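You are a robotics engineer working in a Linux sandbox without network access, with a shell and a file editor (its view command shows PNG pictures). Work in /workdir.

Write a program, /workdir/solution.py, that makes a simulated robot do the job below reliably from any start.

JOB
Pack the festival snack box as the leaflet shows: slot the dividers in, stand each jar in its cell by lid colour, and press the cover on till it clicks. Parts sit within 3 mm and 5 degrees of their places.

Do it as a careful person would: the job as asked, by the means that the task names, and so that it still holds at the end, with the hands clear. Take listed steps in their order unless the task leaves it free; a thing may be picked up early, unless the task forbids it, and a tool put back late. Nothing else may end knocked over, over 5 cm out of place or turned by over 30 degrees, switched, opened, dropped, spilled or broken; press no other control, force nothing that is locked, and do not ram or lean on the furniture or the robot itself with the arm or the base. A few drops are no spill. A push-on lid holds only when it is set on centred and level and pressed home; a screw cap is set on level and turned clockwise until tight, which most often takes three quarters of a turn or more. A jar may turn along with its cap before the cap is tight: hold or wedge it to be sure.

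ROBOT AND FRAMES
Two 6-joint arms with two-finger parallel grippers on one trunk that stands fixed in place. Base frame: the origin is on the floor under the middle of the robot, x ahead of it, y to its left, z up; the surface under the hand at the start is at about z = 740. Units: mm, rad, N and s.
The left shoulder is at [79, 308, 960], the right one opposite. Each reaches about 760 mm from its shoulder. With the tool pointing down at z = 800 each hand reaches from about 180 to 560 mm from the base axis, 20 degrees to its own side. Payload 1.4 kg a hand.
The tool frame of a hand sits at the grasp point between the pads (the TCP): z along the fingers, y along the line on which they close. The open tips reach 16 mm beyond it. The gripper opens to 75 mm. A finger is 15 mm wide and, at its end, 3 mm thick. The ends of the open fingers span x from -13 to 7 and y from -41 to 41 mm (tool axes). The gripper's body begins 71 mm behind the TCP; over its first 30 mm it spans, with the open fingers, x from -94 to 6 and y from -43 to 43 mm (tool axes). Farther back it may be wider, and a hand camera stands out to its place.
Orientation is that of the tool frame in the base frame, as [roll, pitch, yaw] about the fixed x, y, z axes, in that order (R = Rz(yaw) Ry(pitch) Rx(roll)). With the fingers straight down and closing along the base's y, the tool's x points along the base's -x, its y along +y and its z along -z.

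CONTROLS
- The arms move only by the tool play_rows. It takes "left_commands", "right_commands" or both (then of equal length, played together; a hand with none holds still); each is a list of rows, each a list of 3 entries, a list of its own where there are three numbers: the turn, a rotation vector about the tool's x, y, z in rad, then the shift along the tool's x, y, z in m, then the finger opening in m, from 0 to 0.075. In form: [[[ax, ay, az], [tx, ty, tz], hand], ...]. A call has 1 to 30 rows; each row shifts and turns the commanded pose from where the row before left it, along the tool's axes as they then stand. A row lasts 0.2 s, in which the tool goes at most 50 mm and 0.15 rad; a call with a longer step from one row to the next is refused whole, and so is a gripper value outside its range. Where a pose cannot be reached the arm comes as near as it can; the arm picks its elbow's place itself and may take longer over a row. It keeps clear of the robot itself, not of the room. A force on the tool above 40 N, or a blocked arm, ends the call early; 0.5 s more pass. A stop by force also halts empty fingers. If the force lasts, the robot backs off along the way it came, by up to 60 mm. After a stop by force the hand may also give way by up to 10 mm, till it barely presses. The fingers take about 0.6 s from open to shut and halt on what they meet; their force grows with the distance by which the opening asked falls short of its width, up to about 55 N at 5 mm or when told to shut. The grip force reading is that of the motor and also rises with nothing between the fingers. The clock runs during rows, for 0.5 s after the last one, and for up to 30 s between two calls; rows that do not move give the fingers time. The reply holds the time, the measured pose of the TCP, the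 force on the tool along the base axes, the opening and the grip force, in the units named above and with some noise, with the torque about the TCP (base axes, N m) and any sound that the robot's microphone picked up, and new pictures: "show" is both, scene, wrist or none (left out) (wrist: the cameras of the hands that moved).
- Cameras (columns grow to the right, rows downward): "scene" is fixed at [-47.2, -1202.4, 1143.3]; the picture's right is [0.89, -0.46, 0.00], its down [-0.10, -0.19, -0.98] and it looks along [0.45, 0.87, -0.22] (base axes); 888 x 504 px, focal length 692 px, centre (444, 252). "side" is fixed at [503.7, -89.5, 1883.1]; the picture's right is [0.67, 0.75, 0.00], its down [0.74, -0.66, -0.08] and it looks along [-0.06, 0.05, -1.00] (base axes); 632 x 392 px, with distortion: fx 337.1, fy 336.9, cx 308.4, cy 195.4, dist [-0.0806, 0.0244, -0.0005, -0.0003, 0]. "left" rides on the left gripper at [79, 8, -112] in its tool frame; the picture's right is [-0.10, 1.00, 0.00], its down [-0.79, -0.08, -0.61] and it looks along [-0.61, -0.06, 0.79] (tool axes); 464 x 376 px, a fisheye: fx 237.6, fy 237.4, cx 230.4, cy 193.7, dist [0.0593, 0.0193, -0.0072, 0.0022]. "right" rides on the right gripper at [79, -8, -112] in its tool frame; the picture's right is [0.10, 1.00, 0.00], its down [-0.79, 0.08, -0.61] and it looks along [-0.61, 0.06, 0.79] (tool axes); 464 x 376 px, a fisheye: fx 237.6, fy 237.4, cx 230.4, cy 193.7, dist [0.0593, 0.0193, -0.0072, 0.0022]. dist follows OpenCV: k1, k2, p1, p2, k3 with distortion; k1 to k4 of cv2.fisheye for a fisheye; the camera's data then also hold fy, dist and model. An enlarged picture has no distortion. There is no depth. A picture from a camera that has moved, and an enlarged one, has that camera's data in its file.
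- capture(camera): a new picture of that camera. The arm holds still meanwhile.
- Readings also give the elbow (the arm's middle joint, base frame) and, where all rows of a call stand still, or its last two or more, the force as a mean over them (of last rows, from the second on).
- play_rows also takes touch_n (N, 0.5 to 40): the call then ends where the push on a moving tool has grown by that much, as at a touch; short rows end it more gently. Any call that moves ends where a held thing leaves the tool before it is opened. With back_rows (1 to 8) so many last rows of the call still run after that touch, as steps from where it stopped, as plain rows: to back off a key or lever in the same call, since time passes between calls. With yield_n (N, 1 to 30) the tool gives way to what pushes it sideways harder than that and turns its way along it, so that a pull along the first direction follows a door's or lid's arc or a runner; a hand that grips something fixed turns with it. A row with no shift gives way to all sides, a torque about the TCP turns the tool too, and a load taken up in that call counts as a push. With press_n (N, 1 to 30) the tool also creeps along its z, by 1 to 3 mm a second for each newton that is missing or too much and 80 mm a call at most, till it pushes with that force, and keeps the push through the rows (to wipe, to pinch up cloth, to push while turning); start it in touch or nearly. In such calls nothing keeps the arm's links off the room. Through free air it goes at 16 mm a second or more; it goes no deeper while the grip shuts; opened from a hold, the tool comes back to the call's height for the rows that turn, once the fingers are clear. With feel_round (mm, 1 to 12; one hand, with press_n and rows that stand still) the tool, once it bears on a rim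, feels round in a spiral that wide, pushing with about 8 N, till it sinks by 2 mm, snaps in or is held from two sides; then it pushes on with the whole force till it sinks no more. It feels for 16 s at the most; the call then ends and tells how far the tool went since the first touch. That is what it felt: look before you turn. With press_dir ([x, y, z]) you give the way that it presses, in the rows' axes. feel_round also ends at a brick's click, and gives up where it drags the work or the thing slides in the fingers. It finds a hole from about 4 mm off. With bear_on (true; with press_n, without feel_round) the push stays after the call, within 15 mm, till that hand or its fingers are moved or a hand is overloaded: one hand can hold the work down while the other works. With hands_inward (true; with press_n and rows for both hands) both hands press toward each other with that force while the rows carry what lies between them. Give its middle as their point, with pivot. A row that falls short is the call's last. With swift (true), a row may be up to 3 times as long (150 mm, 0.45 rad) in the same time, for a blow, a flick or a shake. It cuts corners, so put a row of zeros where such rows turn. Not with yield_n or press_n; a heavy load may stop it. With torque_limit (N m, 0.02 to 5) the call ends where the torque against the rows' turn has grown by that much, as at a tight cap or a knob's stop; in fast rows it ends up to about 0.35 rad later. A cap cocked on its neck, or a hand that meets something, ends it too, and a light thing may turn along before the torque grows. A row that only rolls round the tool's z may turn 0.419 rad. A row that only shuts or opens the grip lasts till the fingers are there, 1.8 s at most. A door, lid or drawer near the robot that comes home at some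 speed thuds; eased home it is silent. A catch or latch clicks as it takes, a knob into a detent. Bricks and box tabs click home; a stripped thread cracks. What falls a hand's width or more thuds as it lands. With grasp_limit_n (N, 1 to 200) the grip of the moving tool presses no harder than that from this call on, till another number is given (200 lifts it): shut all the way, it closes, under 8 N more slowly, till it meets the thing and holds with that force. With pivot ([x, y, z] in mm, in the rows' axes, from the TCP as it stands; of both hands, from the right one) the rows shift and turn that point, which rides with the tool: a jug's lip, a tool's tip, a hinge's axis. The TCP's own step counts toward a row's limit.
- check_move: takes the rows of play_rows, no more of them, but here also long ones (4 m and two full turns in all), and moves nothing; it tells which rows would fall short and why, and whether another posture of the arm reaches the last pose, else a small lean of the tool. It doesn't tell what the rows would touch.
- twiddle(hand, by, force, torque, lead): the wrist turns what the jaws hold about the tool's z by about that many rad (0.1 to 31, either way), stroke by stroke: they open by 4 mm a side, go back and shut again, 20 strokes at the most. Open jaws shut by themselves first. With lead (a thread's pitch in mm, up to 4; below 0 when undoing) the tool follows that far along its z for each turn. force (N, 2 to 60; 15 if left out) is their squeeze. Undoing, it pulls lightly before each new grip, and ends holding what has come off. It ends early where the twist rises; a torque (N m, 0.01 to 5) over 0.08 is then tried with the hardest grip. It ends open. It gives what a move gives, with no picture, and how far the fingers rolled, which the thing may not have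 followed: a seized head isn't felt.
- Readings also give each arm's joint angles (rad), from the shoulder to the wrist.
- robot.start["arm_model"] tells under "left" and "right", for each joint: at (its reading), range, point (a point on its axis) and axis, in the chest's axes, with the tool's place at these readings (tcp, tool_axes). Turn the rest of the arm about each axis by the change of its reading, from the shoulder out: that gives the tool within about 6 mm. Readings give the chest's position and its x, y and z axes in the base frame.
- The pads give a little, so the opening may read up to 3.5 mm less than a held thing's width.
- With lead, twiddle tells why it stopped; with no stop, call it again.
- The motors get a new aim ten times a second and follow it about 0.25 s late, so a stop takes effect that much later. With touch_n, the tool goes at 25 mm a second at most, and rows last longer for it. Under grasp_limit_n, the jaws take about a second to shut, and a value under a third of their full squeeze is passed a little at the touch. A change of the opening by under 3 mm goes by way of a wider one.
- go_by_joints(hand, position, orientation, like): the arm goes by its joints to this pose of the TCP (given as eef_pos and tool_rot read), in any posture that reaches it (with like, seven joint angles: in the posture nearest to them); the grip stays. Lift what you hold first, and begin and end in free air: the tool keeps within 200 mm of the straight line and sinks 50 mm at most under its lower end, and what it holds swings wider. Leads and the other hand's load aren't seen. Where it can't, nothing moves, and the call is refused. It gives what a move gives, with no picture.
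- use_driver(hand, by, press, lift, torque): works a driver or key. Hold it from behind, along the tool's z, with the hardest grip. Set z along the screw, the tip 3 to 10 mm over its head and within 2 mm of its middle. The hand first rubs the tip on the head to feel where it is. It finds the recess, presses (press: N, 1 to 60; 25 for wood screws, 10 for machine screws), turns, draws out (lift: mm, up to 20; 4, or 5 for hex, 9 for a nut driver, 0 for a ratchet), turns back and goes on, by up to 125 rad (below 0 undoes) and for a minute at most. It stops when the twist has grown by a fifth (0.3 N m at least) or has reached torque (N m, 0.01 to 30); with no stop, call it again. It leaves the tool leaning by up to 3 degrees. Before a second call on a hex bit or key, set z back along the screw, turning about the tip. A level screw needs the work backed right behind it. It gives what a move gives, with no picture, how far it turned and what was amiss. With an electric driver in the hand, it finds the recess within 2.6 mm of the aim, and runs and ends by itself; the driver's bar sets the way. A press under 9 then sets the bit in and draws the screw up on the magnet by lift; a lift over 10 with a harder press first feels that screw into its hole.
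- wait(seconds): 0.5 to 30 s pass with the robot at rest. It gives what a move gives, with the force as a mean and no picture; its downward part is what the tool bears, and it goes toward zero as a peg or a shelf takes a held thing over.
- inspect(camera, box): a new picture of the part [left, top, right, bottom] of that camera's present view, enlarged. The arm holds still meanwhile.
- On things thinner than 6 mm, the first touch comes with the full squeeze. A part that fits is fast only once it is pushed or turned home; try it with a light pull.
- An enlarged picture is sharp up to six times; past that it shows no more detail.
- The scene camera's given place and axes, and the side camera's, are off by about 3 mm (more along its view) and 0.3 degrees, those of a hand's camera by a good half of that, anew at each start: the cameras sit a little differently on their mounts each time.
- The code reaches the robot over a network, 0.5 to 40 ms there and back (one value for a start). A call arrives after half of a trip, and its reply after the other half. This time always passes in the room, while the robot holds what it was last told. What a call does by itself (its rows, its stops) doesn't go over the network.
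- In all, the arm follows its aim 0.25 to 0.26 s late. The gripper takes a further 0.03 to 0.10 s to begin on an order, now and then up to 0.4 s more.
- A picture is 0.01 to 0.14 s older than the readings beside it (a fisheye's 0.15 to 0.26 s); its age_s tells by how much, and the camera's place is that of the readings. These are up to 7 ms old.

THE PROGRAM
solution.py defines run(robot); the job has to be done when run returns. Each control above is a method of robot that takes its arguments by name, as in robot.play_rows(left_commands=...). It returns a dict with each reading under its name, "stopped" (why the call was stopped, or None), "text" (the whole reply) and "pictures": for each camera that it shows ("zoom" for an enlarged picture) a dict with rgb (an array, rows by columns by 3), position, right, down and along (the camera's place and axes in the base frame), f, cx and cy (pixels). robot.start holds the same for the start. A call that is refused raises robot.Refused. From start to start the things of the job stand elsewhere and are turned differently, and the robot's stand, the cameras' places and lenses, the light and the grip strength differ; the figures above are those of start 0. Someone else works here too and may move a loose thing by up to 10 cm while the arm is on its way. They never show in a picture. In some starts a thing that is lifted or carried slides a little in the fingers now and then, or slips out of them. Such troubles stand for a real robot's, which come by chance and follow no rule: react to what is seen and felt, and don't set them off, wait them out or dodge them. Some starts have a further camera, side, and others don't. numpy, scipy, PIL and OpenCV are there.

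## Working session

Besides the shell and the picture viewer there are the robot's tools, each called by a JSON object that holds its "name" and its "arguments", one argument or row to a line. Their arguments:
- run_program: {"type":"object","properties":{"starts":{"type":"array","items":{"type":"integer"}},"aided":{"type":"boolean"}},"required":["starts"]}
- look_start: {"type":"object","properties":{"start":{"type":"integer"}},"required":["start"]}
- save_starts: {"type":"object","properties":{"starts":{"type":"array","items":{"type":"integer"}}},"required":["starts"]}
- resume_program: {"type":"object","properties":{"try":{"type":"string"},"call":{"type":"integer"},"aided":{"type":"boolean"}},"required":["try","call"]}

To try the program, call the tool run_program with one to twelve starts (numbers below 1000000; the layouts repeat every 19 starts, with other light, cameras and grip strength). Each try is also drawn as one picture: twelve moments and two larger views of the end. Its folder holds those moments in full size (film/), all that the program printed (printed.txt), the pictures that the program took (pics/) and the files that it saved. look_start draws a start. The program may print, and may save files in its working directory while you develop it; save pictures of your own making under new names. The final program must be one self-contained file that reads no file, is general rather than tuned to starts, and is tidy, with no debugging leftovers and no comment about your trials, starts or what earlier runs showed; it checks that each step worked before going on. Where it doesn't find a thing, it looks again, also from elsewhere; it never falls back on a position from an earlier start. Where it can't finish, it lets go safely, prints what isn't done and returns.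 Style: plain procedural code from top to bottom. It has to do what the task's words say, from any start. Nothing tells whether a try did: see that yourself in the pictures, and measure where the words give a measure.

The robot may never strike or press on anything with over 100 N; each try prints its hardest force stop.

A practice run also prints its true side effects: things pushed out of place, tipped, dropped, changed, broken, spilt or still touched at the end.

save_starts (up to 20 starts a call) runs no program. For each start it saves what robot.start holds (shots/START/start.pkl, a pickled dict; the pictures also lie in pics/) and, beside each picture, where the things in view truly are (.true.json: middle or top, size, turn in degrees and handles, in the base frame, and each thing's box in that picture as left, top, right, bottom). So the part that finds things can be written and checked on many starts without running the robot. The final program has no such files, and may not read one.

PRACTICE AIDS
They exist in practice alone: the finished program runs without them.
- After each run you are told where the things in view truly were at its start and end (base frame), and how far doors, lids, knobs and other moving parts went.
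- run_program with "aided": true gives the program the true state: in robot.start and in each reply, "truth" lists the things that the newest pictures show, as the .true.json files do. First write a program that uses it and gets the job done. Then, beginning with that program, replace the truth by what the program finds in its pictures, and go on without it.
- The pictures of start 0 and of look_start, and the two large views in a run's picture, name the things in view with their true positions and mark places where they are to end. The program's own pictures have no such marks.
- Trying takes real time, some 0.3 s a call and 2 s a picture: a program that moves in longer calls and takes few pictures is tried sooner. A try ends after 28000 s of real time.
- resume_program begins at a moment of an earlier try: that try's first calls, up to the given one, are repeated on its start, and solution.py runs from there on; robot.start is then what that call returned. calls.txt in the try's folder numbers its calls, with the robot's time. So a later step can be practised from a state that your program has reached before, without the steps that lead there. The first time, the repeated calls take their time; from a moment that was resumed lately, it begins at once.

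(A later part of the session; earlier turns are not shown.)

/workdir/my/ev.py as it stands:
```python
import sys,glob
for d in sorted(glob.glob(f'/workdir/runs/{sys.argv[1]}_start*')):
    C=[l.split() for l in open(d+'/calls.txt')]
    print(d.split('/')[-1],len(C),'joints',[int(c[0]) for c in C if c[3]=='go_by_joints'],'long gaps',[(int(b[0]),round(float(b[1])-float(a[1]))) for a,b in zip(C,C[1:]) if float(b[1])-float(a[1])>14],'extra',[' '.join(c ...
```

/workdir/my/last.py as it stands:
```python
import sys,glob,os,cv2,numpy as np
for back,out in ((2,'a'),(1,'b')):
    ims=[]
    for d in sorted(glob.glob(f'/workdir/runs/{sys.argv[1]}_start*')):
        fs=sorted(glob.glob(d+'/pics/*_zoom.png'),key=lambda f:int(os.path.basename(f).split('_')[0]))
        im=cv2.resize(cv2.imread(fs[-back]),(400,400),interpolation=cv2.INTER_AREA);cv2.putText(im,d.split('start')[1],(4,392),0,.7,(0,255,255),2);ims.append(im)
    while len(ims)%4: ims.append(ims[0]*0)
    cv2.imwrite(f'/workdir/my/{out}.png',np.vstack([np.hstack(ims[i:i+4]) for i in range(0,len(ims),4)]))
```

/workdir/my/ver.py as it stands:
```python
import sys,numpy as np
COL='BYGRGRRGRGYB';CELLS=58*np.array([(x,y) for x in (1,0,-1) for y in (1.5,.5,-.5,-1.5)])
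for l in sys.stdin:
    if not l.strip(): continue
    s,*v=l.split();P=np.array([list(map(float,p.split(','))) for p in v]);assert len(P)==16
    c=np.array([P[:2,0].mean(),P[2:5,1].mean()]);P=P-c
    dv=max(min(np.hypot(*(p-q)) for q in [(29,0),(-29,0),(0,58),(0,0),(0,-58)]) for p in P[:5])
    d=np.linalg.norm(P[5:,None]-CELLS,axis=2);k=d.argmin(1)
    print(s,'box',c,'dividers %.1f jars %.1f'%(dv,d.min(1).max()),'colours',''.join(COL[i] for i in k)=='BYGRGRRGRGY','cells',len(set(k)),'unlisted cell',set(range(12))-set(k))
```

{"name": "run_program", "arguments": {
  "starts": [194,195,196,197,198,199,200,201,202,203,204,205]
}}

```text
start 194: the program ran to its end; ended at 1074 s after 418 calls; force stops 0; side effects: none; picture: runs/046_start194/film.png
truly, at the start (base frame, mm): long divider middle [292.0, 50.0, 766.0], turned -90.0 degrees; long divider middle [330.0, 50.0, 766.0], turned -90.0 degrees; short divider middle [282.0, 330.0, 766.0], turned -90.0 degrees; short divider middle [317.0, 330.0, 766.0], turned -90.0 degrees; short divider middle [352.0, 330.0, 766.0], turned -90.0 degrees; boondi jar middle [412.0, -275.0, 778.0], turned -90.0 degrees; laddu jar middle [475.0, -123.0, 778.0], turned -90.0 degrees; murukku jar middle [322.0, -200.0, 778.0], turned -90.0 degrees; chegodi jar middle [483.0, -286.0, 778.0], turned -179.0 degrees; murukku jar middle [412.0, -125.0, 778.0], turned -90.0 degrees; chegodi jar middle [271.0, -365.0, 778.0], turned -75.0 degrees; chegodi jar middle [575.0, -260.0, 778.0], turned -105.0 degrees; murukku jar middle [364.0, -363.0, 778.0], turned -77.0 degrees; chegodi jar middle [322.0, -125.0, 778.0], turned -90.0 degrees; murukku jar middle [554.0, -386.0, 778.0], turned -70.0 degrees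; laddu jar middle [322.0, -275.0, 778.0], turned -90.0 degrees
truly, at the end (base frame, mm): long divider middle [496.0, 50.0, 770.0], turned -90.0 degrees; long divider middle [438.0, 50.0, 770.0], turned -90.0 degrees; short divider middle [467.0, -8.0, 770.0], turned -180.0 degrees; short divider middle [467.0, 50.0, 770.0], turned -180.0 degrees; short divider middle [467.0, 108.0, 770.0], turned 180.0 degrees; boondi jar middle [410.0, -37.0, 782.0], turned -119.0 degrees; laddu jar middle [526.0, 80.0, 782.0], turned -89.0 degrees; murukku jar middle [467.0, 139.0, 782.0], turned -89.0 degrees; chegodi jar middle [467.0, 80.0, 782.0], turned -118.0 degrees; murukku jar middle [525.0, 21.0, 782.0], turned -89.0 degrees; chegodi jar middle [467.0, 20.0, 782.0], turned -14.0 degrees; chegodi jar middle [409.0, 138.0, 782.0], turned -59.0 degrees; murukku jar middle [467.0, -36.0, 782.0], turned 59.0 degrees; chegodi jar middle [526.0, -38.0, 782.0], turned -74.0 degrees; murukku jar middle [410.0, 80.0, 782.0], turned -24.0 degrees; laddu jar middle [409.0, 22.0, 782.0], turned -119.0 degrees
The box is packed and its cover has clicked.

start 195: the program ran to its end; ended at 1253 s after 503 calls; force stops 0; side effects: none; picture: runs/046_start195/film.png
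truly, at the start (base frame, mm): long divider middle [392.0, 150.0, 766.0], turned -90.0 degrees; long divider middle [430.0, 150.0, 766.0], turned -90.0 degrees; short divider middle [382.0, 430.0, 766.0], turned -90.0 degrees; short divider middle [417.0, 430.0, 766.0], turned -90.0 degrees; short divider middle [452.0, 430.0, 766.0], turned -90.0 degrees; boondi jar middle [512.0, -175.0, 778.0], turned -90.0 degrees; laddu jar middle [688.0, -50.0, 778.0], turned -77.0 degrees; murukku jar middle [422.0, -100.0, 778.0], turned -90.0 degrees; chegodi jar middle [602.0, -175.0, 778.0], turned -90.0 degrees; murukku jar middle [531.0, -31.0, 778.0], turned 10.0 degrees; chegodi jar middle [409.0, -267.0, 778.0], turned -162.0 degrees; chegodi jar middle [693.0, -138.0, 778.0], turned -102.0 degrees; murukku jar middle [512.0, -250.0, 778.0], turned -90.0 degrees; chegodi jar middle [422.0, -25.0, 778.0], turned -90.0 degrees; murukku jar middle [624.0, -269.0, 778.0], turned -167.0 degrees; laddu jar middle [445.0, -163.0, 778.0], turned 176.0 degrees
truly, at the end (base frame, mm): long divider middle [596.0, 150.0, 770.0], turned -90.0 degrees; long divider middle [539.0, 150.0, 770.0], turned -90.0 degrees; short divider middle [567.0, 92.0, 770.0], turned 180.0 degrees; short divider middle [567.0, 150.0, 770.0], turned 180.0 degrees; short divider middle [567.0, 208.0, 770.0], turned 180.0 degrees; boondi jar middle [510.0, 64.0, 782.0], turned -58.0 degrees; laddu jar middle [510.0, 121.0, 782.0], turned -29.0 degrees; murukku jar middle [626.0, 120.0, 782.0], turned -88.0 degrees; chegodi jar middle [510.0, 237.0, 782.0], turned -119.0 degrees; murukku jar middle [568.0, 238.0, 782.0], turned 87.0 degrees; chegodi jar middle [567.0, 180.0, 782.0], turned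 -71.0 degrees; chegodi jar middle [566.0, 121.0, 782.0], turned -85.0 degrees; murukku jar middle [509.0, 179.0, 782.0], turned 2.0 degrees; chegodi jar middle [626.0, 63.0, 782.0], turned -118.0 degrees; murukku jar middle [568.0, 63.0, 782.0], turned -105.0 degrees; laddu jar middle [627.0, 179.0, 782.0], turned 179.0 degrees
The box is packed and its cover has clicked.

start 196: the program ran to its end; ended at 1176 s after 468 calls; force stops 0; side effects: none; picture: runs/046_start196/film.png
truly, at the start (base frame, mm): long divider middle [392.0, 50.0, 766.0], turned -90.0 degrees; long divider middle [430.0, 50.0, 766.0], turned -90.0 degrees; short divider middle [382.0, 330.0, 766.0], turned -90.0 degrees; short divider middle [417.0, 330.0, 766.0], turned -90.0 degrees; short divider middle [452.0, 330.0, 766.0], turned -90.0 degrees; boondi jar middle [484.0, -298.0, 778.0], turned 4.0 degrees; laddu jar middle [667.0, -167.0, 778.0], turned 30.0 degrees; murukku jar middle [422.0, -200.0, 778.0], turned -90.0 degrees; chegodi jar middle [568.0, -265.0, 778.0], turned -108.0 degrees; murukku jar middle [483.0, -140.0, 778.0], turned 93.0 degrees; chegodi jar middle [384.0, -382.0, 778.0], turned -51.0 degrees; chegodi jar middle [602.0, -200.0, 778.0], turned -90.0 degrees; murukku jar middle [458.0, -383.0, 778.0], turned -95.0 degrees; chegodi jar middle [422.0, -125.0, 778.0], turned -90.0 degrees; murukku jar middle [642.0, -337.0, 778.0], turned 167.0 degrees; laddu jar middle [422.0, -275.0, 778.0], turned -90.0 degrees
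truly, at the end (base frame, mm): long divider middle [598.0, 50.0, 770.0], turned -90.0 degrees; long divider middle [539.0, 50.0, 770.0], turned -90.0 degrees; short divider middle [568.0, 108.0, 770.0], turned -180.0 degrees; short divider middle [568.0, 50.0, 770.0], turned 180.0 degrees; short divider middle [568.0, -8.0, 770.0], turned 180.0 degrees; boondi jar middle [509.0, -37.0, 782.0], turned 35.0 degrees; laddu jar middle [510.0, 20.0, 782.0], turned 46.0 degrees; murukku jar middle [510.0, 79.0, 782.0], turned -29.0 degrees; chegodi jar middle [569.0, 21.0, 782.0], turned -77.0 degrees; murukku jar middle [569.0, 137.0, 782.0], turned 95.0 degrees; chegodi jar middle [510.0, 138.0, 782.0], turned -50.0 degrees; chegodi jar middle [625.0, -36.0, 782.0], turned -104.0 degrees; murukku jar middle [568.0, -37.0, 782.0], turned -27.0 degrees; chegodi jar middle [568.0, 79.0, 782.0], turned -89.0 degrees; murukku jar middle [627.0, 22.0, 782.0], turned -132.0 degrees; laddu jar middle [627.0, 78.0, 782.0], turned 1.0 degrees
The box is packed and its cover has clicked.

start 197: the program ran to its end; ended at 1142 s after 439 calls; force stops 0; side effects: none; picture: runs/046_start197/film.png
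truly, at the start (base frame, mm): long divider middle [342.0, 200.0, 766.0], turned -90.0 degrees; long divider middle [380.0, 200.0, 766.0], turned -90.0 degrees; short divider middle [332.0, 480.0, 766.0], turned -90.0 degrees; short divider middle [367.0, 480.0, 766.0], turned -90.0 degrees; short divider middle [402.0, 480.0, 766.0], turned -90.0 degrees; boondi jar middle [462.0, -125.0, 778.0], turned -90.0 degrees; laddu jar middle [552.0, 25.0, 778.0], turned -90.0 degrees; murukku jar middle [372.0, -50.0, 778.0], turned -90.0 degrees; chegodi jar middle [636.0, -132.0, 778.0], turned -28.0 degrees; murukku jar middle [466.0, 42.0, 778.0], turned 10.0 degrees; chegodi jar middle [356.0, -225.0, 778.0], turned 26.0 degrees; chegodi jar middle [578.0, -43.0, 778.0], turned 152.0 degrees; murukku jar middle [444.0, -223.0, 778.0], turned -124.0 degrees; chegodi jar middle [367.0, 12.0, 778.0], turned -9.0 degrees; murukku jar middle [561.0, -152.0, 778.0], turned -100.0 degrees; laddu jar middle [381.0, -136.0, 778.0], turned 88.0 degrees
truly, at the end (base frame, mm): long divider middle [546.0, 200.0, 770.0], turned 90.0 degrees; long divider middle [488.0, 200.0, 770.0], turned -90.0 degrees; short divider middle [517.0, 142.0, 770.0], turned 180.0 degrees; short divider middle [518.0, 200.0, 770.0], turned 180.0 degrees; short divider middle [517.0, 258.0, 770.0], turned -180.0 degrees; boondi jar middle [458.0, 113.0, 782.0], turned -75.0 degrees; laddu jar middle [459.0, 170.0, 782.0], turned -31.0 degrees; murukku jar middle [517.0, 287.0, 782.0], turned -1.0 degrees; chegodi jar middle [460.0, 288.0, 782.0], turned 61.0 degrees; murukku jar middle [575.0, 172.0, 782.0], turned -5.0 degrees; chegodi jar middle [518.0, 230.0, 782.0], turned 40.0 degrees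; chegodi jar middle [517.0, 170.0, 782.0], turned -149.0 degrees; murukku jar middle [461.0, 228.0, 782.0], turned -36.0 degrees; chegodi jar middle [576.0, 112.0, 782.0], turned -9.0 degrees; murukku jar middle [518.0, 112.0, 782.0], turned -101.0 degrees; laddu jar middle [575.0, 228.0, 782.0], turned 165.0 degrees
The box is packed and its cover has clicked.

start 198: the program ran to its end; ended at 1095 s after 423 calls; force stops 0; side effects: none; picture: runs/046_start198/film.png
truly, at the start (base frame, mm): long divider middle [292.0, 50.0, 766.0], turned -90.0 degrees; long divider middle [330.0, 50.0, 766.0], turned -90.0 degrees; short divider middle [282.0, 330.0, 766.0], turned -90.0 degrees; short divider middle [317.0, 330.0, 766.0], turned -90.0 degrees; short divider middle [352.0, 330.0, 766.0], turned -90.0 degrees; boondi jar middle [412.0, -275.0, 778.0], turned -90.0 degrees; laddu jar middle [535.0, -124.0, 778.0], turned 39.0 degrees; murukku jar middle [322.0, -200.0, 778.0], turned -90.0 degrees; chegodi jar middle [515.0, -289.0, 778.0], turned -163.0 degrees; murukku jar middle [412.0, -125.0, 778.0], turned -90.0 degrees; chegodi jar middle [298.0, -369.0, 778.0], turned -105.0 degrees; chegodi jar middle [485.0, -214.0, 778.0], turned -5.0 degrees; murukku jar middle [383.0, -344.0, 778.0], turned -98.0 degrees; chegodi jar middle [322.0, -125.0, 778.0], turned -90.0 degrees; murukku jar middle [534.0, -383.0, 778.0], turned -90.0 degrees; laddu jar middle [276.0, -287.0, 778.0], turned 65.0 degrees
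truly, at the end (base frame, mm): long divider middle [496.0, 50.0, 770.0], turned -90.0 degrees; long divider middle [438.0, 50.0, 770.0], turned -90.0 degrees; short divider middle [467.0, -8.0, 770.0], turned 180.0 degrees; short divider middle [467.0, 50.0, 770.0], turned -180.0 degrees; short divider middle [467.0, 108.0, 770.0], turned -180.0 degrees; boondi jar middle [409.0, -37.0, 782.0], turned -46.0 degrees; laddu jar middle [525.0, 79.0, 782.0], turned 68.0 degrees; murukku jar middle [467.0, 137.0, 782.0], turned -90.0 degrees; chegodi jar middle [467.0, 21.0, 782.0], turned -118.0 degrees; murukku jar middle [468.0, -36.0, 782.0], turned 0.0 degrees; chegodi jar middle [467.0, 78.0, 782.0], turned -47.0 degrees; chegodi jar middle [408.0, 138.0, 782.0], turned 25.0 degrees; murukku jar middle [410.0, 79.0, 782.0], turned -69.0 degrees; chegodi jar middle [525.0, -36.0, 782.0], turned -76.0 degrees; murukku jar middle [526.0, 22.0, 782.0], turned -45.0 degrees; laddu jar middle [409.0, 21.0, 782.0], turned 32.0 degrees
The box is packed and its cover has clicked.

start 199: the program ran to its end; ended at 1034 s after 400 calls; force stops 0; side effects: none; picture: runs/046_start199/film.png
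truly, at the start (base frame, mm): long divider middle [292.0, 50.0, 766.0], turned -90.0 degrees; long divider middle [330.0, 50.0, 766.0], turned -90.0 degrees; short divider middle [282.0, 330.0, 766.0], turned -90.0 degrees; short divider middle [317.0, 330.0, 766.0], turned -90.0 degrees; short divider middle [352.0, 330.0, 766.0], turned -90.0 degrees; boondi jar middle [412.0, -275.0, 778.0], turned -90.0 degrees; laddu jar middle [502.0, -125.0, 778.0], turned -90.0 degrees; murukku jar middle [303.0, -204.0, 778.0], turned -3.0 degrees; chegodi jar middle [557.0, -288.0, 778.0], turned 66.0 degrees; murukku jar middle [397.0, -121.0, 778.0], turned 101.0 degrees; chegodi jar middle [346.0, -324.0, 778.0], turned -14.0 degrees; chegodi jar middle [551.0, -209.0, 778.0], turned -145.0 degrees; murukku jar middle [412.0, -350.0, 778.0], turned -90.0 degrees; chegodi jar middle [322.0, -125.0, 778.0], turned -90.0 degrees; murukku jar middle [477.0, -358.0, 778.0], turned -68.0 degrees; laddu jar middle [264.0, -284.0, 778.0], turned 84.0 degrees
truly, at the end (base frame, mm): long divider middle [496.0, 50.0, 770.0], turned -90.0 degrees; long divider middle [438.0, 50.0, 770.0], turned -90.0 degrees; short divider middle [467.0, -8.0, 770.0], turned 180.0 degrees; short divider middle [467.0, 50.0, 770.0], turned 180.0 degrees; short divider middle [467.0, 108.0, 770.0], turned 180.0 degrees; boondi jar middle [409.0, -37.0, 782.0], turned -120.0 degrees; laddu jar middle [525.0, 78.0, 782.0], turned -89.0 degrees; murukku jar middle [468.0, 138.0, 782.0], turned -1.0 degrees; chegodi jar middle [467.0, 80.0, 782.0], turned 111.0 degrees; murukku jar middle [525.0, 20.0, 782.0], turned 101.0 degrees; chegodi jar middle [409.0, 138.0, 782.0], turned 2.0 degrees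; chegodi jar middle [466.0, 21.0, 782.0], turned -113.0 degrees; murukku jar middle [467.0, -37.0, 782.0], turned 46.0 degrees; chegodi jar middle [525.0, -37.0, 782.0], turned -74.0 degrees; murukku jar middle [409.0, 79.0, 782.0], turned -37.0 degrees; laddu jar middle [409.0, 20.0, 782.0], turned 55.0 degrees
The box is packed and its cover has clicked.

start 200: the program ran to its end; ended at 1038 s after 403 calls; force stops 0; side effects: none; picture: runs/046_start200/film.png
truly, at the start (base frame, mm): long divider middle [292.0, 150.0, 766.0], turned -90.0 degrees; long divider middle [330.0, 150.0, 766.0], turned -90.0 degrees; short divider middle [282.0, 430.0, 766.0], turned -90.0 degrees; short divider middle [317.0, 430.0, 766.0], turned -90.0 degrees; short divider middle [352.0, 430.0, 766.0], turned -90.0 degrees; boondi jar middle [412.0, -175.0, 778.0], turned -90.0 degrees; laddu jar middle [590.0, -41.0, 778.0], turned 54.0 degrees; murukku jar middle [322.0, -100.0, 778.0], turned -90.0 degrees; chegodi jar middle [587.0, -154.0, 778.0], turned -117.0 degrees; murukku jar middle [412.0, -25.0, 778.0], turned -90.0 degrees; chegodi jar middle [334.0, -287.0, 778.0], turned -34.0 degrees; chegodi jar middle [497.0, -59.0, 778.0], turned 174.0 degrees; murukku jar middle [412.0, -250.0, 778.0], turned -90.0 degrees; chegodi jar middle [348.0, -14.0, 778.0], turned -171.0 degrees; murukku jar middle [490.0, -226.0, 778.0], turned -17.0 degrees; laddu jar middle [347.0, -183.0, 778.0], turned -167.0 degrees
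truly, at the end (base frame, mm): long divider middle [496.0, 150.0, 770.0], turned -90.0 degrees; long divider middle [438.0, 150.0, 770.0], turned -90.0 degrees; short divider middle [467.0, 92.0, 770.0], turned -180.0 degrees; short divider middle [467.0, 150.0, 770.0], turned 180.0 degrees; short divider middle [467.0, 208.0, 770.0], turned 180.0 degrees; boondi jar middle [525.0, 237.0, 782.0], turned -76.0 degrees; laddu jar middle [408.0, 122.0, 782.0], turned 53.0 degrees; murukku jar middle [467.0, 238.0, 782.0], turned 14.0 degrees; chegodi jar middle [466.0, 120.0, 782.0], turned -88.0 degrees; murukku jar middle [526.0, 121.0, 782.0], turned -91.0 degrees; chegodi jar middle [410.0, 237.0, 782.0], turned 69.0 degrees; chegodi jar middle [468.0, 179.0, 782.0], turned -157.0 degrees; murukku jar middle [467.0, 62.0, 782.0], turned -31.0 degrees; chegodi jar middle [525.0, 63.0, 782.0], turned -172.0 degrees; murukku jar middle [408.0, 179.0, 782.0], turned 42.0 degrees; laddu jar middle [526.0, 179.0, 782.0], turned -153.0 degrees
The box is packed and its cover has clicked.

start 201: the program ran to its end; ended at 1124 s after 423 calls; force stops 0; side effects: none; picture: runs/046_start201/film.png
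truly, at the start (base frame, mm): long divider middle [342.0, 50.0, 766.0], turned -90.0 degrees; long divider middle [380.0, 50.0, 766.0], turned -90.0 degrees; short divider middle [332.0, 330.0, 766.0], turned -90.0 degrees; short divider middle [367.0, 330.0, 766.0], turned -90.0 degrees; short divider middle [402.0, 330.0, 766.0], turned -90.0 degrees; boondi jar middle [462.0, -275.0, 778.0], turned -90.0 degrees; laddu jar middle [540.0, -115.0, 778.0], turned 117.0 degrees; murukku jar middle [372.0, -200.0, 778.0], turned -90.0 degrees; chegodi jar middle [623.0, -253.0, 778.0], turned 36.0 degrees; murukku jar middle [462.0, -125.0, 778.0], turned -90.0 degrees; chegodi jar middle [372.0, -350.0, 778.0], turned -90.0 degrees; chegodi jar middle [650.0, -162.0, 778.0], turned 39.0 degrees; murukku jar middle [452.0, -366.0, 778.0], turned 57.0 degrees; chegodi jar middle [372.0, -125.0, 778.0], turned -90.0 degrees; murukku jar middle [618.0, -376.0, 778.0], turned 13.0 degrees; laddu jar middle [380.0, -266.0, 778.0], turned -2.0 degrees
truly, at the end (base frame, mm): long divider middle [546.0, 50.0, 770.0], turned -90.0 degrees; long divider middle [488.0, 50.0, 770.0], turned -90.0 degrees; short divider middle [518.0, 50.0, 770.0], turned 180.0 degrees; short divider middle [518.0, 108.0, 770.0], turned -180.0 degrees; short divider middle [518.0, -8.0, 770.0], turned 180.0 degrees; boondi jar middle [461.0, -38.0, 782.0], turned 30.0 degrees; laddu jar middle [575.0, 78.0, 782.0], turned 178.0 degrees; murukku jar middle [517.0, 136.0, 782.0], turned -90.0 degrees; chegodi jar middle [576.0, -38.0, 782.0], turned 81.0 degrees; murukku jar middle [576.0, 21.0, 782.0], turned -90.0 degrees; chegodi jar middle [517.0, 20.0, 782.0], turned 0.0 degrees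; chegodi jar middle [458.0, 137.0, 782.0], turned 70.0 degrees; murukku jar middle [518.0, -37.0, 782.0], turned 133.0 degrees; chegodi jar middle [518.0, 79.0, 782.0], turned -89.0 degrees; murukku jar middle [459.0, 78.0, 782.0], turned 59.0 degrees; laddu jar middle [459.0, 21.0, 782.0], turned 29.0 degrees
The box is packed and its cover has clicked.

start 202: the program ran to its end; ended at 1011 s after 383 calls; force stops 0; side effects: none; picture: runs/046_start202/film.png
truly, at the start (base frame, mm): long divider middle [342.0, 50.0, 766.0], turned -90.0 degrees; long divider middle [380.0, 50.0, 766.0], turned -90.0 degrees; short divider middle [332.0, 330.0, 766.0], turned -90.0 degrees; short divider middle [367.0, 330.0, 766.0], turned -90.0 degrees; short divider middle [402.0, 330.0, 766.0], turned -90.0 degrees; boondi jar middle [462.0, -275.0, 778.0], turned -90.0 degrees; laddu jar middle [631.0, -121.0, 778.0], turned -120.0 degrees; murukku jar middle [382.0, -191.0, 778.0], turned 62.0 degrees; chegodi jar middle [624.0, -291.0, 778.0], turned 38.0 degrees; murukku jar middle [462.0, -125.0, 778.0], turned -90.0 degrees; chegodi jar middle [327.0, -353.0, 778.0], turned 101.0 degrees; chegodi jar middle [594.0, -192.0, 778.0], turned 22.0 degrees; murukku jar middle [473.0, -339.0, 778.0], turned 82.0 degrees; chegodi jar middle [372.0, -125.0, 778.0], turned -90.0 degrees; murukku jar middle [598.0, -370.0, 778.0], turned 159.0 degrees; laddu jar middle [404.0, -300.0, 778.0], turned -96.0 degrees
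truly, at the end (base frame, mm): long divider middle [546.0, 50.0, 770.0], turned -90.0 degrees; long divider middle [488.0, 50.0, 770.0], turned -90.0 degrees; short divider middle [517.0, 50.0, 770.0], turned 180.0 degrees; short divider middle [517.0, 109.0, 770.0], turned 180.0 degrees; short divider middle [517.0, -8.0, 770.0], turned 180.0 degrees; boondi jar middle [459.0, -37.0, 782.0], turned 15.0 degrees; laddu jar middle [576.0, 79.0, 782.0], turned -136.0 degrees; murukku jar middle [518.0, 137.0, 782.0], turned 63.0 degrees; chegodi jar middle [460.0, 137.0, 782.0], turned 84.0 degrees; murukku jar middle [576.0, 21.0, 782.0], turned -90.0 degrees; chegodi jar middle [517.0, 22.0, 782.0], turned 146.0 degrees; chegodi jar middle [576.0, -36.0, 782.0], turned 53.0 degrees; murukku jar middle [519.0, -36.0, 782.0], turned 142.0 degrees; chegodi jar middle [517.0, 80.0, 782.0], turned -75.0 degrees; murukku jar middle [460.0, 79.0, 782.0], turned -171.0 degrees; laddu jar middle [459.0, 22.0, 782.0], turned -66.0 degrees
The box is packed and its cover has clicked.

start 203: the program ran to its end; ended at 1093 s after 433 calls; force stops 0; side effects: none; picture: runs/046_start203/film.png
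truly, at the start (base frame, mm): long divider middle [292.0, 50.0, 766.0], turned -90.0 degrees; long divider middle [330.0, 50.0, 766.0], turned -90.0 degrees; short divider middle [282.0, 330.0, 766.0], turned -90.0 degrees; short divider middle [317.0, 330.0, 766.0], turned -90.0 degrees; short divider middle [352.0, 330.0, 766.0], turned -90.0 degrees; boondi jar middle [412.0, -275.0, 778.0], turned -90.0 degrees; laddu jar middle [570.0, -134.0, 778.0], turned -28.0 degrees; murukku jar middle [322.0, -200.0, 778.0], turned -90.0 degrees; chegodi jar middle [557.0, -294.0, 778.0], turned 21.0 degrees; murukku jar middle [451.0, -118.0, 778.0], turned -177.0 degrees; chegodi jar middle [271.0, -382.0, 778.0], turned -16.0 degrees; chegodi jar middle [570.0, -214.0, 778.0], turned 70.0 degrees; murukku jar middle [421.0, -353.0, 778.0], turned 80.0 degrees; chegodi jar middle [322.0, -125.0, 778.0], turned -90.0 degrees; murukku jar middle [485.0, -347.0, 778.0], turned -10.0 degrees; laddu jar middle [342.0, -302.0, 778.0], turned 53.0 degrees
truly, at the end (base frame, mm): long divider middle [497.0, 50.0, 770.0], turned -90.0 degrees; long divider middle [439.0, 50.0, 770.0], turned -90.0 degrees; short divider middle [467.0, -8.0, 770.0], turned 180.0 degrees; short divider middle [468.0, 50.0, 770.0], turned -180.0 degrees; short divider middle [468.0, 108.0, 770.0], turned 180.0 degrees; boondi jar middle [409.0, -36.0, 782.0], turned -46.0 degrees; laddu jar middle [526.0, 79.0, 782.0], turned 2.0 degrees; murukku jar middle [469.0, 138.0, 782.0], turned -90.0 degrees; chegodi jar middle [409.0, 138.0, 782.0], turned 65.0 degrees; murukku jar middle [525.0, 22.0, 782.0], turned -162.0 degrees; chegodi jar middle [469.0, 21.0, 782.0], turned 56.0 degrees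; chegodi jar middle [468.0, 81.0, 782.0], turned 114.0 degrees; murukku jar middle [409.0, 79.0, 782.0], turned 125.0 degrees; chegodi jar middle [526.0, -37.0, 782.0], turned -75.0 degrees; murukku jar middle [467.0, -36.0, 782.0], turned 110.0 degrees; laddu jar middle [410.0, 21.0, 782.0], turned 22.0 degrees
The box is packed and its cover has clicked.

start 204: the program ran to its end; ended at 1109 s after 424 calls; force stops 0; side effects: none; picture: runs/046_start204/film.png
truly, at the start (base frame, mm): long divider middle [292.0, 50.0, 766.0], turned -90.0 degrees; long divider middle [330.0, 50.0, 766.0], turned -90.0 degrees; short divider middle [282.0, 330.0, 766.0], turned -90.0 degrees; short divider middle [317.0, 330.0, 766.0], turned -90.0 degrees; short divider middle [352.0, 330.0, 766.0], turned -90.0 degrees; boondi jar middle [430.0, -260.0, 778.0], turned -101.0 degrees; laddu jar middle [542.0, -136.0, 778.0], turned -15.0 degrees; murukku jar middle [322.0, -200.0, 778.0], turned -90.0 degrees; chegodi jar middle [502.0, -275.0, 778.0], turned -90.0 degrees; murukku jar middle [412.0, -125.0, 778.0], turned -90.0 degrees; chegodi jar middle [333.0, -385.0, 778.0], turned 143.0 degrees; chegodi jar middle [593.0, -241.0, 778.0], turned -143.0 degrees; murukku jar middle [432.0, -371.0, 778.0], turned 135.0 degrees; chegodi jar middle [322.0, -125.0, 778.0], turned -90.0 degrees; murukku jar middle [579.0, -323.0, 778.0], turned -14.0 degrees; laddu jar middle [288.0, -300.0, 778.0], turned 124.0 degrees
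truly, at the end (base frame, mm): long divider middle [496.0, 50.0, 770.0], turned -90.0 degrees; long divider middle [438.0, 50.0, 770.0], turned -90.0 degrees; short divider middle [467.0, -8.0, 770.0], turned -180.0 degrees; short divider middle [467.0, 50.0, 770.0], turned 180.0 degrees; short divider middle [467.0, 108.0, 770.0], turned -180.0 degrees; boondi jar middle [409.0, -37.0, 782.0], turned -56.0 degrees; laddu jar middle [526.0, 79.0, 782.0], turned 37.0 degrees; murukku jar middle [467.0, 136.0, 782.0], turned -90.0 degrees; chegodi jar middle [409.0, 138.0, 782.0], turned -45.0 degrees; murukku jar middle [468.0, -37.0, 782.0], turned 0.0 degrees; chegodi jar middle [467.0, 21.0, 782.0], turned -157.0 degrees; chegodi jar middle [467.0, 80.0, 782.0], turned -113.0 degrees; murukku jar middle [409.0, 79.0, 782.0], turned 164.0 degrees; chegodi jar middle [525.0, -38.0, 782.0], turned -76.0 degrees; murukku jar middle [526.0, 21.0, 782.0], turned 16.0 degrees; laddu jar middle [410.0, 21.0, 782.0], turned 93.0 degrees
The box is packed and its cover has clicked.

start 205: the program ran to its end; ended at 1117 s after 426 calls; force stops 0; side effects: none; picture: runs/046_start205/film.png
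truly, at the start (base frame, mm): long divider middle [392.0, 50.0, 766.0], turned -90.0 degrees; long divider middle [430.0, 50.0, 766.0], turned -90.0 degrees; short divider middle [382.0, 330.0, 766.0], turned -90.0 degrees; short divider middle [417.0, 330.0, 766.0], turned -90.0 degrees; short divider middle [452.0, 330.0, 766.0], turned -90.0 degrees; boondi jar middle [539.0, -284.0, 778.0], turned 111.0 degrees; laddu jar middle [602.0, -125.0, 778.0], turned -90.0 degrees; murukku jar middle [422.0, -200.0, 778.0], turned -90.0 degrees; chegodi jar middle [672.0, -256.0, 778.0], turned 149.0 degrees; murukku jar middle [512.0, -125.0, 778.0], turned -90.0 degrees; chegodi jar middle [390.0, -341.0, 778.0], turned -122.0 degrees; chegodi jar middle [685.0, -157.0, 778.0], turned -4.0 degrees; murukku jar middle [512.0, -350.0, 778.0], turned -90.0 degrees; chegodi jar middle [422.0, -125.0, 778.0], turned -90.0 degrees; murukku jar middle [643.0, -352.0, 778.0], turned 27.0 degrees; laddu jar middle [405.0, -270.0, 778.0], turned 103.0 degrees
truly, at the end (base frame, mm): long divider middle [597.0, 50.0, 770.0], turned -90.0 degrees; long divider middle [539.0, 50.0, 770.0], turned -90.0 degrees; short divider middle [568.0, 108.0, 770.0], turned 180.0 degrees; short divider middle [568.0, 50.0, 770.0], turned 180.0 degrees; short divider middle [568.0, -8.0, 770.0], turned 0.0 degrees; boondi jar middle [511.0, -37.0, 782.0], turned 141.0 degrees; laddu jar middle [510.0, 20.0, 782.0], turned -75.0 degrees; murukku jar middle [568.0, 137.0, 782.0], turned -75.0 degrees; chegodi jar middle [627.0, -38.0, 782.0], turned -166.0 degrees; murukku jar middle [569.0, -38.0, 782.0], turned -59.0 degrees; chegodi jar middle [569.0, 21.0, 782.0], turned -138.0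 degrees; chegodi jar middle [510.0, 138.0, 782.0], turned 30.0 degrees; murukku jar middle [511.0, 79.0, 782.0], turned -30.0 degrees; chegodi jar middle [568.0, 79.0, 782.0], turned -90.0 degrees; murukku jar middle [626.0, 20.0, 782.0], turned 27.0 degrees; laddu jar middle [626.0, 80.0, 782.0], turned -167.0 degrees
The box is packed and its cover has clicked.
```

```bash
cd /workdir && python my/ver.py <<'EOF'
194 496,50 438,50 467,-8 467,50 467,108 410,-37 526,80 467,139 467,80 525,21 467,20 409,138 467,-36 526,-38 410,80 409,22
195 596,150 539,150 567,92 567,150 567,208 510,64 510,121 626,120 510,237 568,238 567,180 566,121 509,179 626,63 568,63 627,179
196 598,50 539,50 568,108 568,50 568,-8 509,-37 510,20 510,79 569,21 569,137 510,138 625,-36 568,-37 568,79 627,22 627,78
197 546,200 488,200 517,142 518,200 517,258 458,113 459,170 517,287 460,288 575,172 518,230 517,170 461,228 576,112 518,112 575,228
198 496,50 438,50 467,-8 467,50 467,108 409,-37 525,79 467,137 467,21 468,-36 467,78 408,138 410,79 525,-36 526,22 409,21
199 496,50 438,50 467,-8 467,50 467,108 409,-37 525,78 468,138 467,80 525,20 409,138 466,21 467,-37 525,-37 409,79 409,20
200 496,150 438,150 467,92 467,150 467,208 525,237 408,122 467,238 466,120 526,121 410,237 468,179 467,62 525,63 408,179 526,179
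201 546,50 488,50 518,50 518,108 518,-8 461,-38 575,78 517,136 576,-38 576,21 517,20 458,137 518,-37 518,79 459,78 459,21
202 546,50 488,50 517,50 517,109 517,-8 459,-37 576,79 518,137 460,137 576,21 517,22 576,-36 519,-36 517,80 460,79 459,22
203 497,50 439,50 467,-8 468,50 468,108 409,-36 526,79 469,138 409,138 525,22 469,21 468,81 409,79 526,-37 467,-36 410,21
204 496,50 438,50 467,-8 467,50 467,108 409,-37 526,79 467,136 409,138 468,-37 467,21 467,80 409,79 525,-38 526,21 410,21
205 597,50 539,50 568,108 568,50 568,-8 511,-37 510,20 568,137 627,-38 569,-38 569,21 510,138 511,79 568,79 626,20 626,80
EOF
python my/ev.py 046; python my/last.py 046
```

```text
194 box [467.  50.] dividers 0.0 jars 2.0 colours True cells 11 unlisted cell {0}
195 box [567.5 150. ] dividers 0.5 jars 1.5 colours True cells 11 unlisted cell {0}
196 box [568.5  50. ] dividers 0.5 jars 1.8 colours True cells 11 unlisted cell {0}
197 box [517. 200.] dividers 1.0 jars 2.2 colours True cells 11 unlisted cell {0}
198 box [467.  50.] dividers 0.0 jars 1.4 colours True cells 11 unlisted cell {0}
199 box [467.  50.] dividers 0.0 jars 1.4 colours True cells 11 unlisted cell {0}
200 box [467. 150.] dividers 0.0 jars 1.4 colours True cells 11 unlisted cell {11}
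201 box [517.  50.] dividers 1.0 jars 2.2 colours True cells 11 unlisted cell {0}
202 box [517.          50.33333333] dividers 0.7 jars 2.1 colours True cells 11 unlisted cell {0}
203 box [468.  50.] dividers 1.0 jars 2.0 colours True cells 11 unlisted cell {0}
204 box [467.  50.] dividers 0.0 jars 1.0 colours True cells 11 unlisted cell {0}
205 box [568.  50.] dividers 0.0 jars 1.4 colours True cells 11 unlisted cell {0}
046_start194 418 joints [411, 412] long gaps [] extra []
046_start195 503 joints [496, 497] long gaps [] extra []
046_start196 468 joints [461, 462] long gaps [] extra []
046_start197 439 joints [432, 433] long gaps [] extra []
046_start198 423 joints [354, 355, 416, 417] long gaps [] extra []
046_start199 400 joints [393, 394] long gaps [] extra []
046_start200 403 joints [396, 397] long gaps [] extra []
046_start201 423 joints [416, 417] long gaps [] extra []
046_start202 383 joints [376, 377] long gaps [] extra []
046_start203 433 joints [426, 427] long gaps [] extra []
046_start204 424 joints [417, 418] long gaps [] extra []
046_start205 426 joints [419, 420] long gaps [] extra []
```

View /workdir/my/b.png

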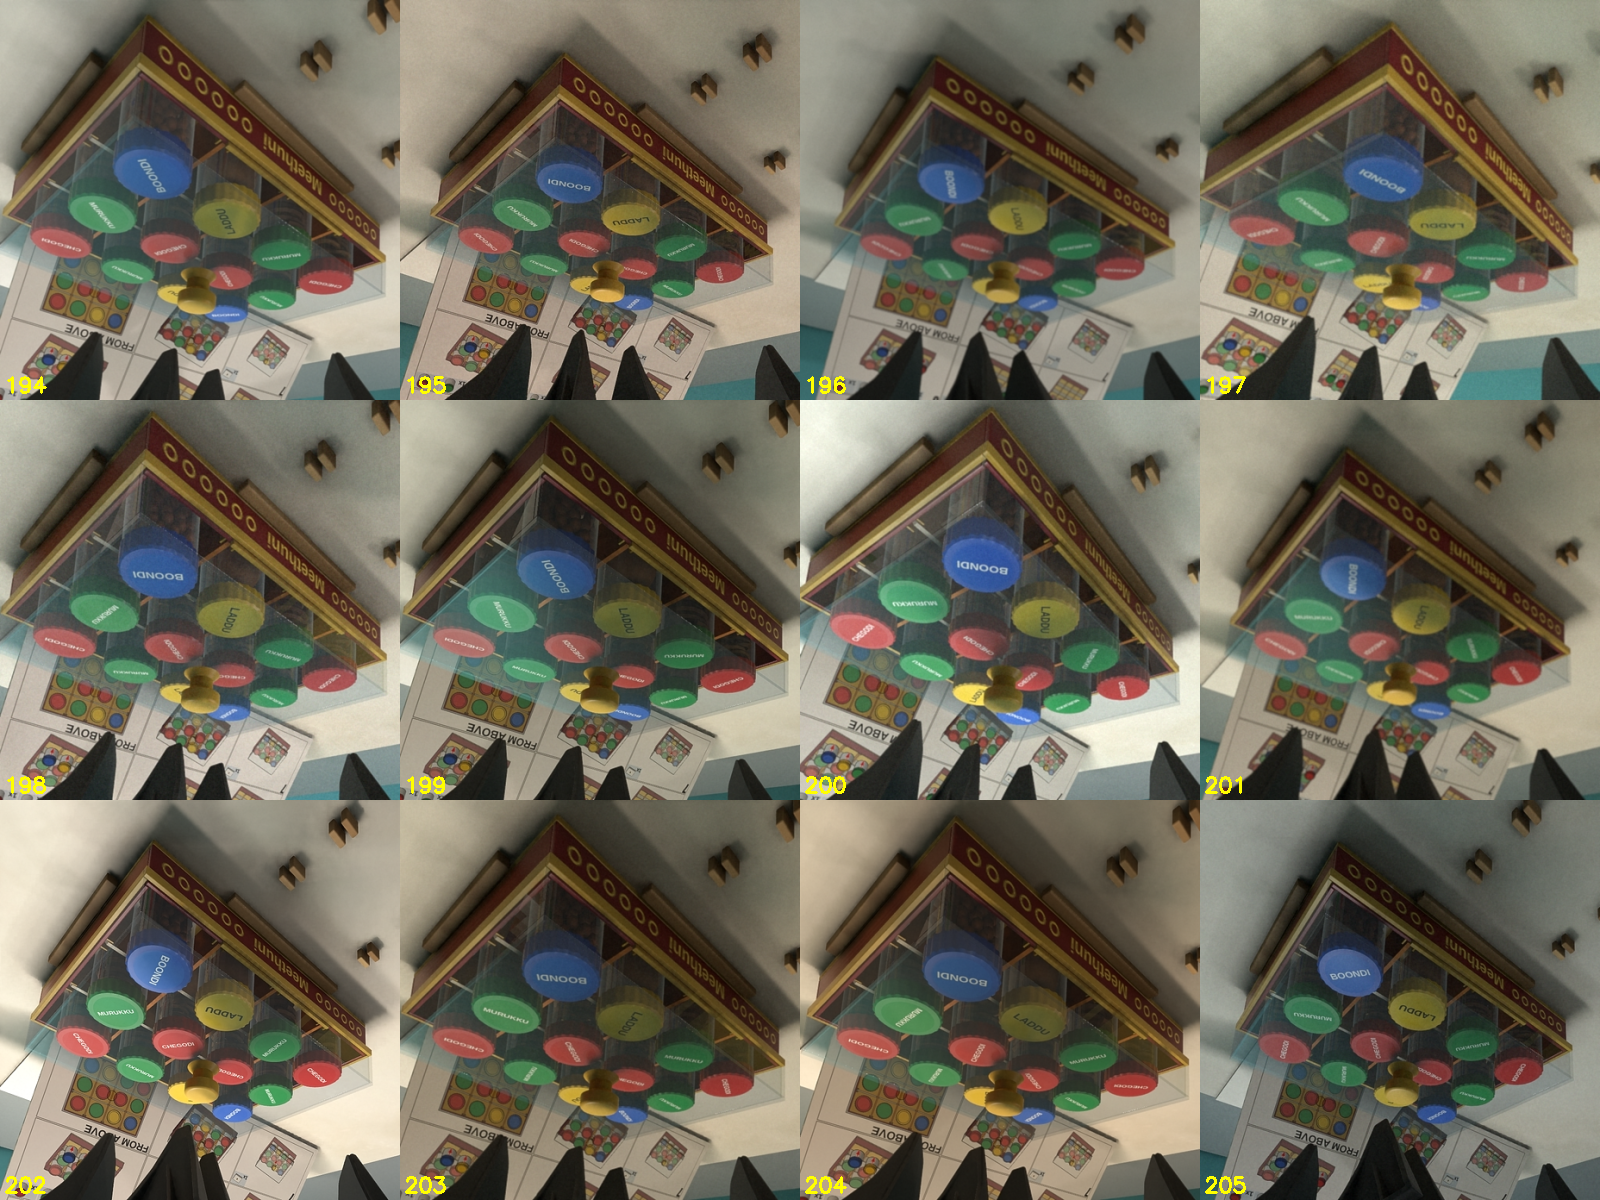

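```bash
cd /workdir; sed -n 340,372p runs/046_start198/calls.txt | tr '\n' ';'; cat > my/around.py <<'EOF'
import sys,glob,os,cv2,numpy as np
d=f'/workdir/runs/{sys.argv[1]}';n=int(sys.argv[2])
C=[int(l.split()[0]) for l in open(d+'/calls.txt') if 'inspect' in l]
fs=sorted(glob.glob(d+'/pics/*_zoom.png'),key=lambda f:int(os.path.basename(f).split('_')[0]))
k=np.searchsorted(C,n);ims=[]
for c,f in list(zip(C,fs))[k-4:k+4]:
    im=cv2.resize(cv2.imread(f),(330,330),interpolation=cv2.INTER_AREA);cv2.putText(im,str(c),(4,322),0,.7,(0,255,255),2);ims.append(im)
cv2.imwrite('/workdir/my/a.png',np.vstack([np.hstack(ims[:4]),np.hstack(ims[4:])]))
EOF
python my/around.py 046_start198 354
```

```text
340 899.6 s inspect;341 904.4 s play_rows;342 908.1 s play_rows;343 910.1 s play_rows;344 910.1 s inspect;345 912.2 s play_rows;346 915.0 s play_rows;347 915.0 s inspect;348 923.0 s play_rows;349 923.1 s inspect;350 926.2 s play_rows;351 926.2 s inspect;352 927.8 s play_rows;353 930.0 s play_rows;354 930.7 s go_by_joints;355 931.4 s go_by_joints;356 933.2 s play_rows;357 933.2 s inspect;358 937.9 s play_rows;359 937.9 s inspect;360 941.0 s play_rows;361 941.0 s inspect;362 942.7 s play_rows;363 948.9 s play_rows;364 948.9 s inspect;365 952.8 s play_rows;366 952.8 s inspect;367 957.3 s play_rows;368 961.0 s play_rows;369 961.0 s inspect;370 962.9 s play_rows;371 965.6 s play_rows;372 965.7 s inspect;
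```

View /workdir/my/a.png

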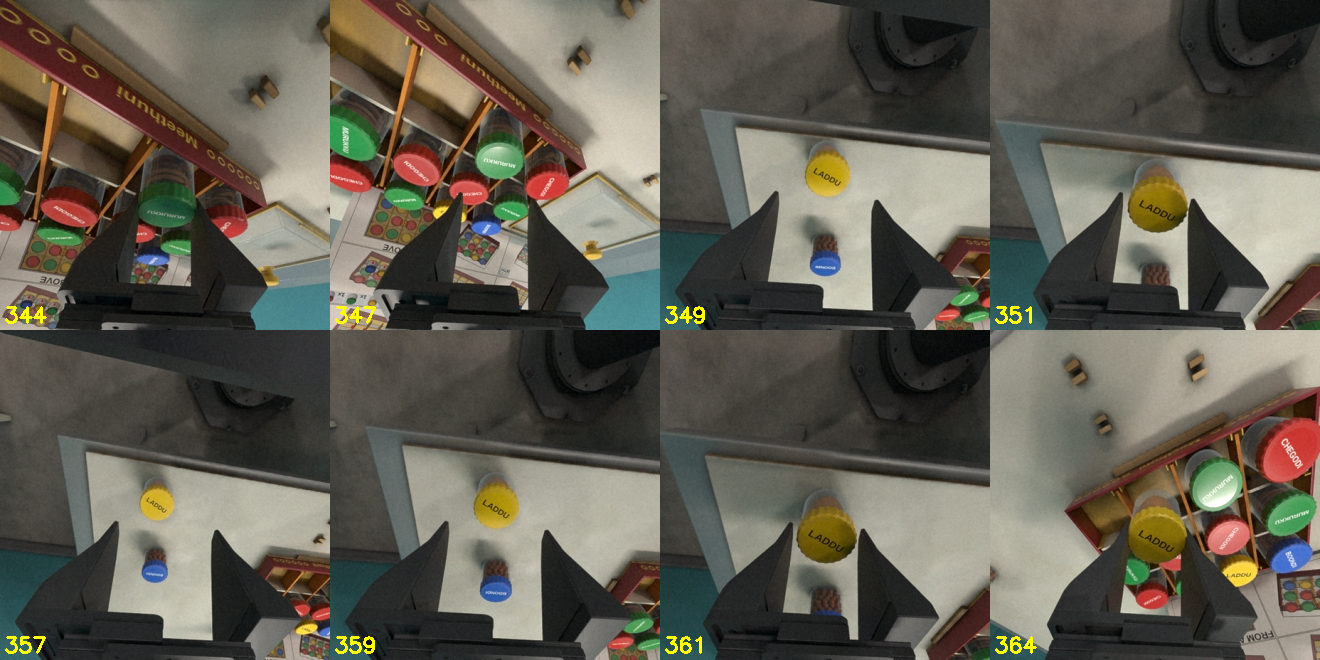

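```bash
cd /workdir && md5sum solution.py my/solution_run046.py
```

```text
646d6e811bf2149e2e8912d41b0b28d7  solution.py
646d6e811bf2149e2e8912d41b0b28d7  my/solution_run046.py
```

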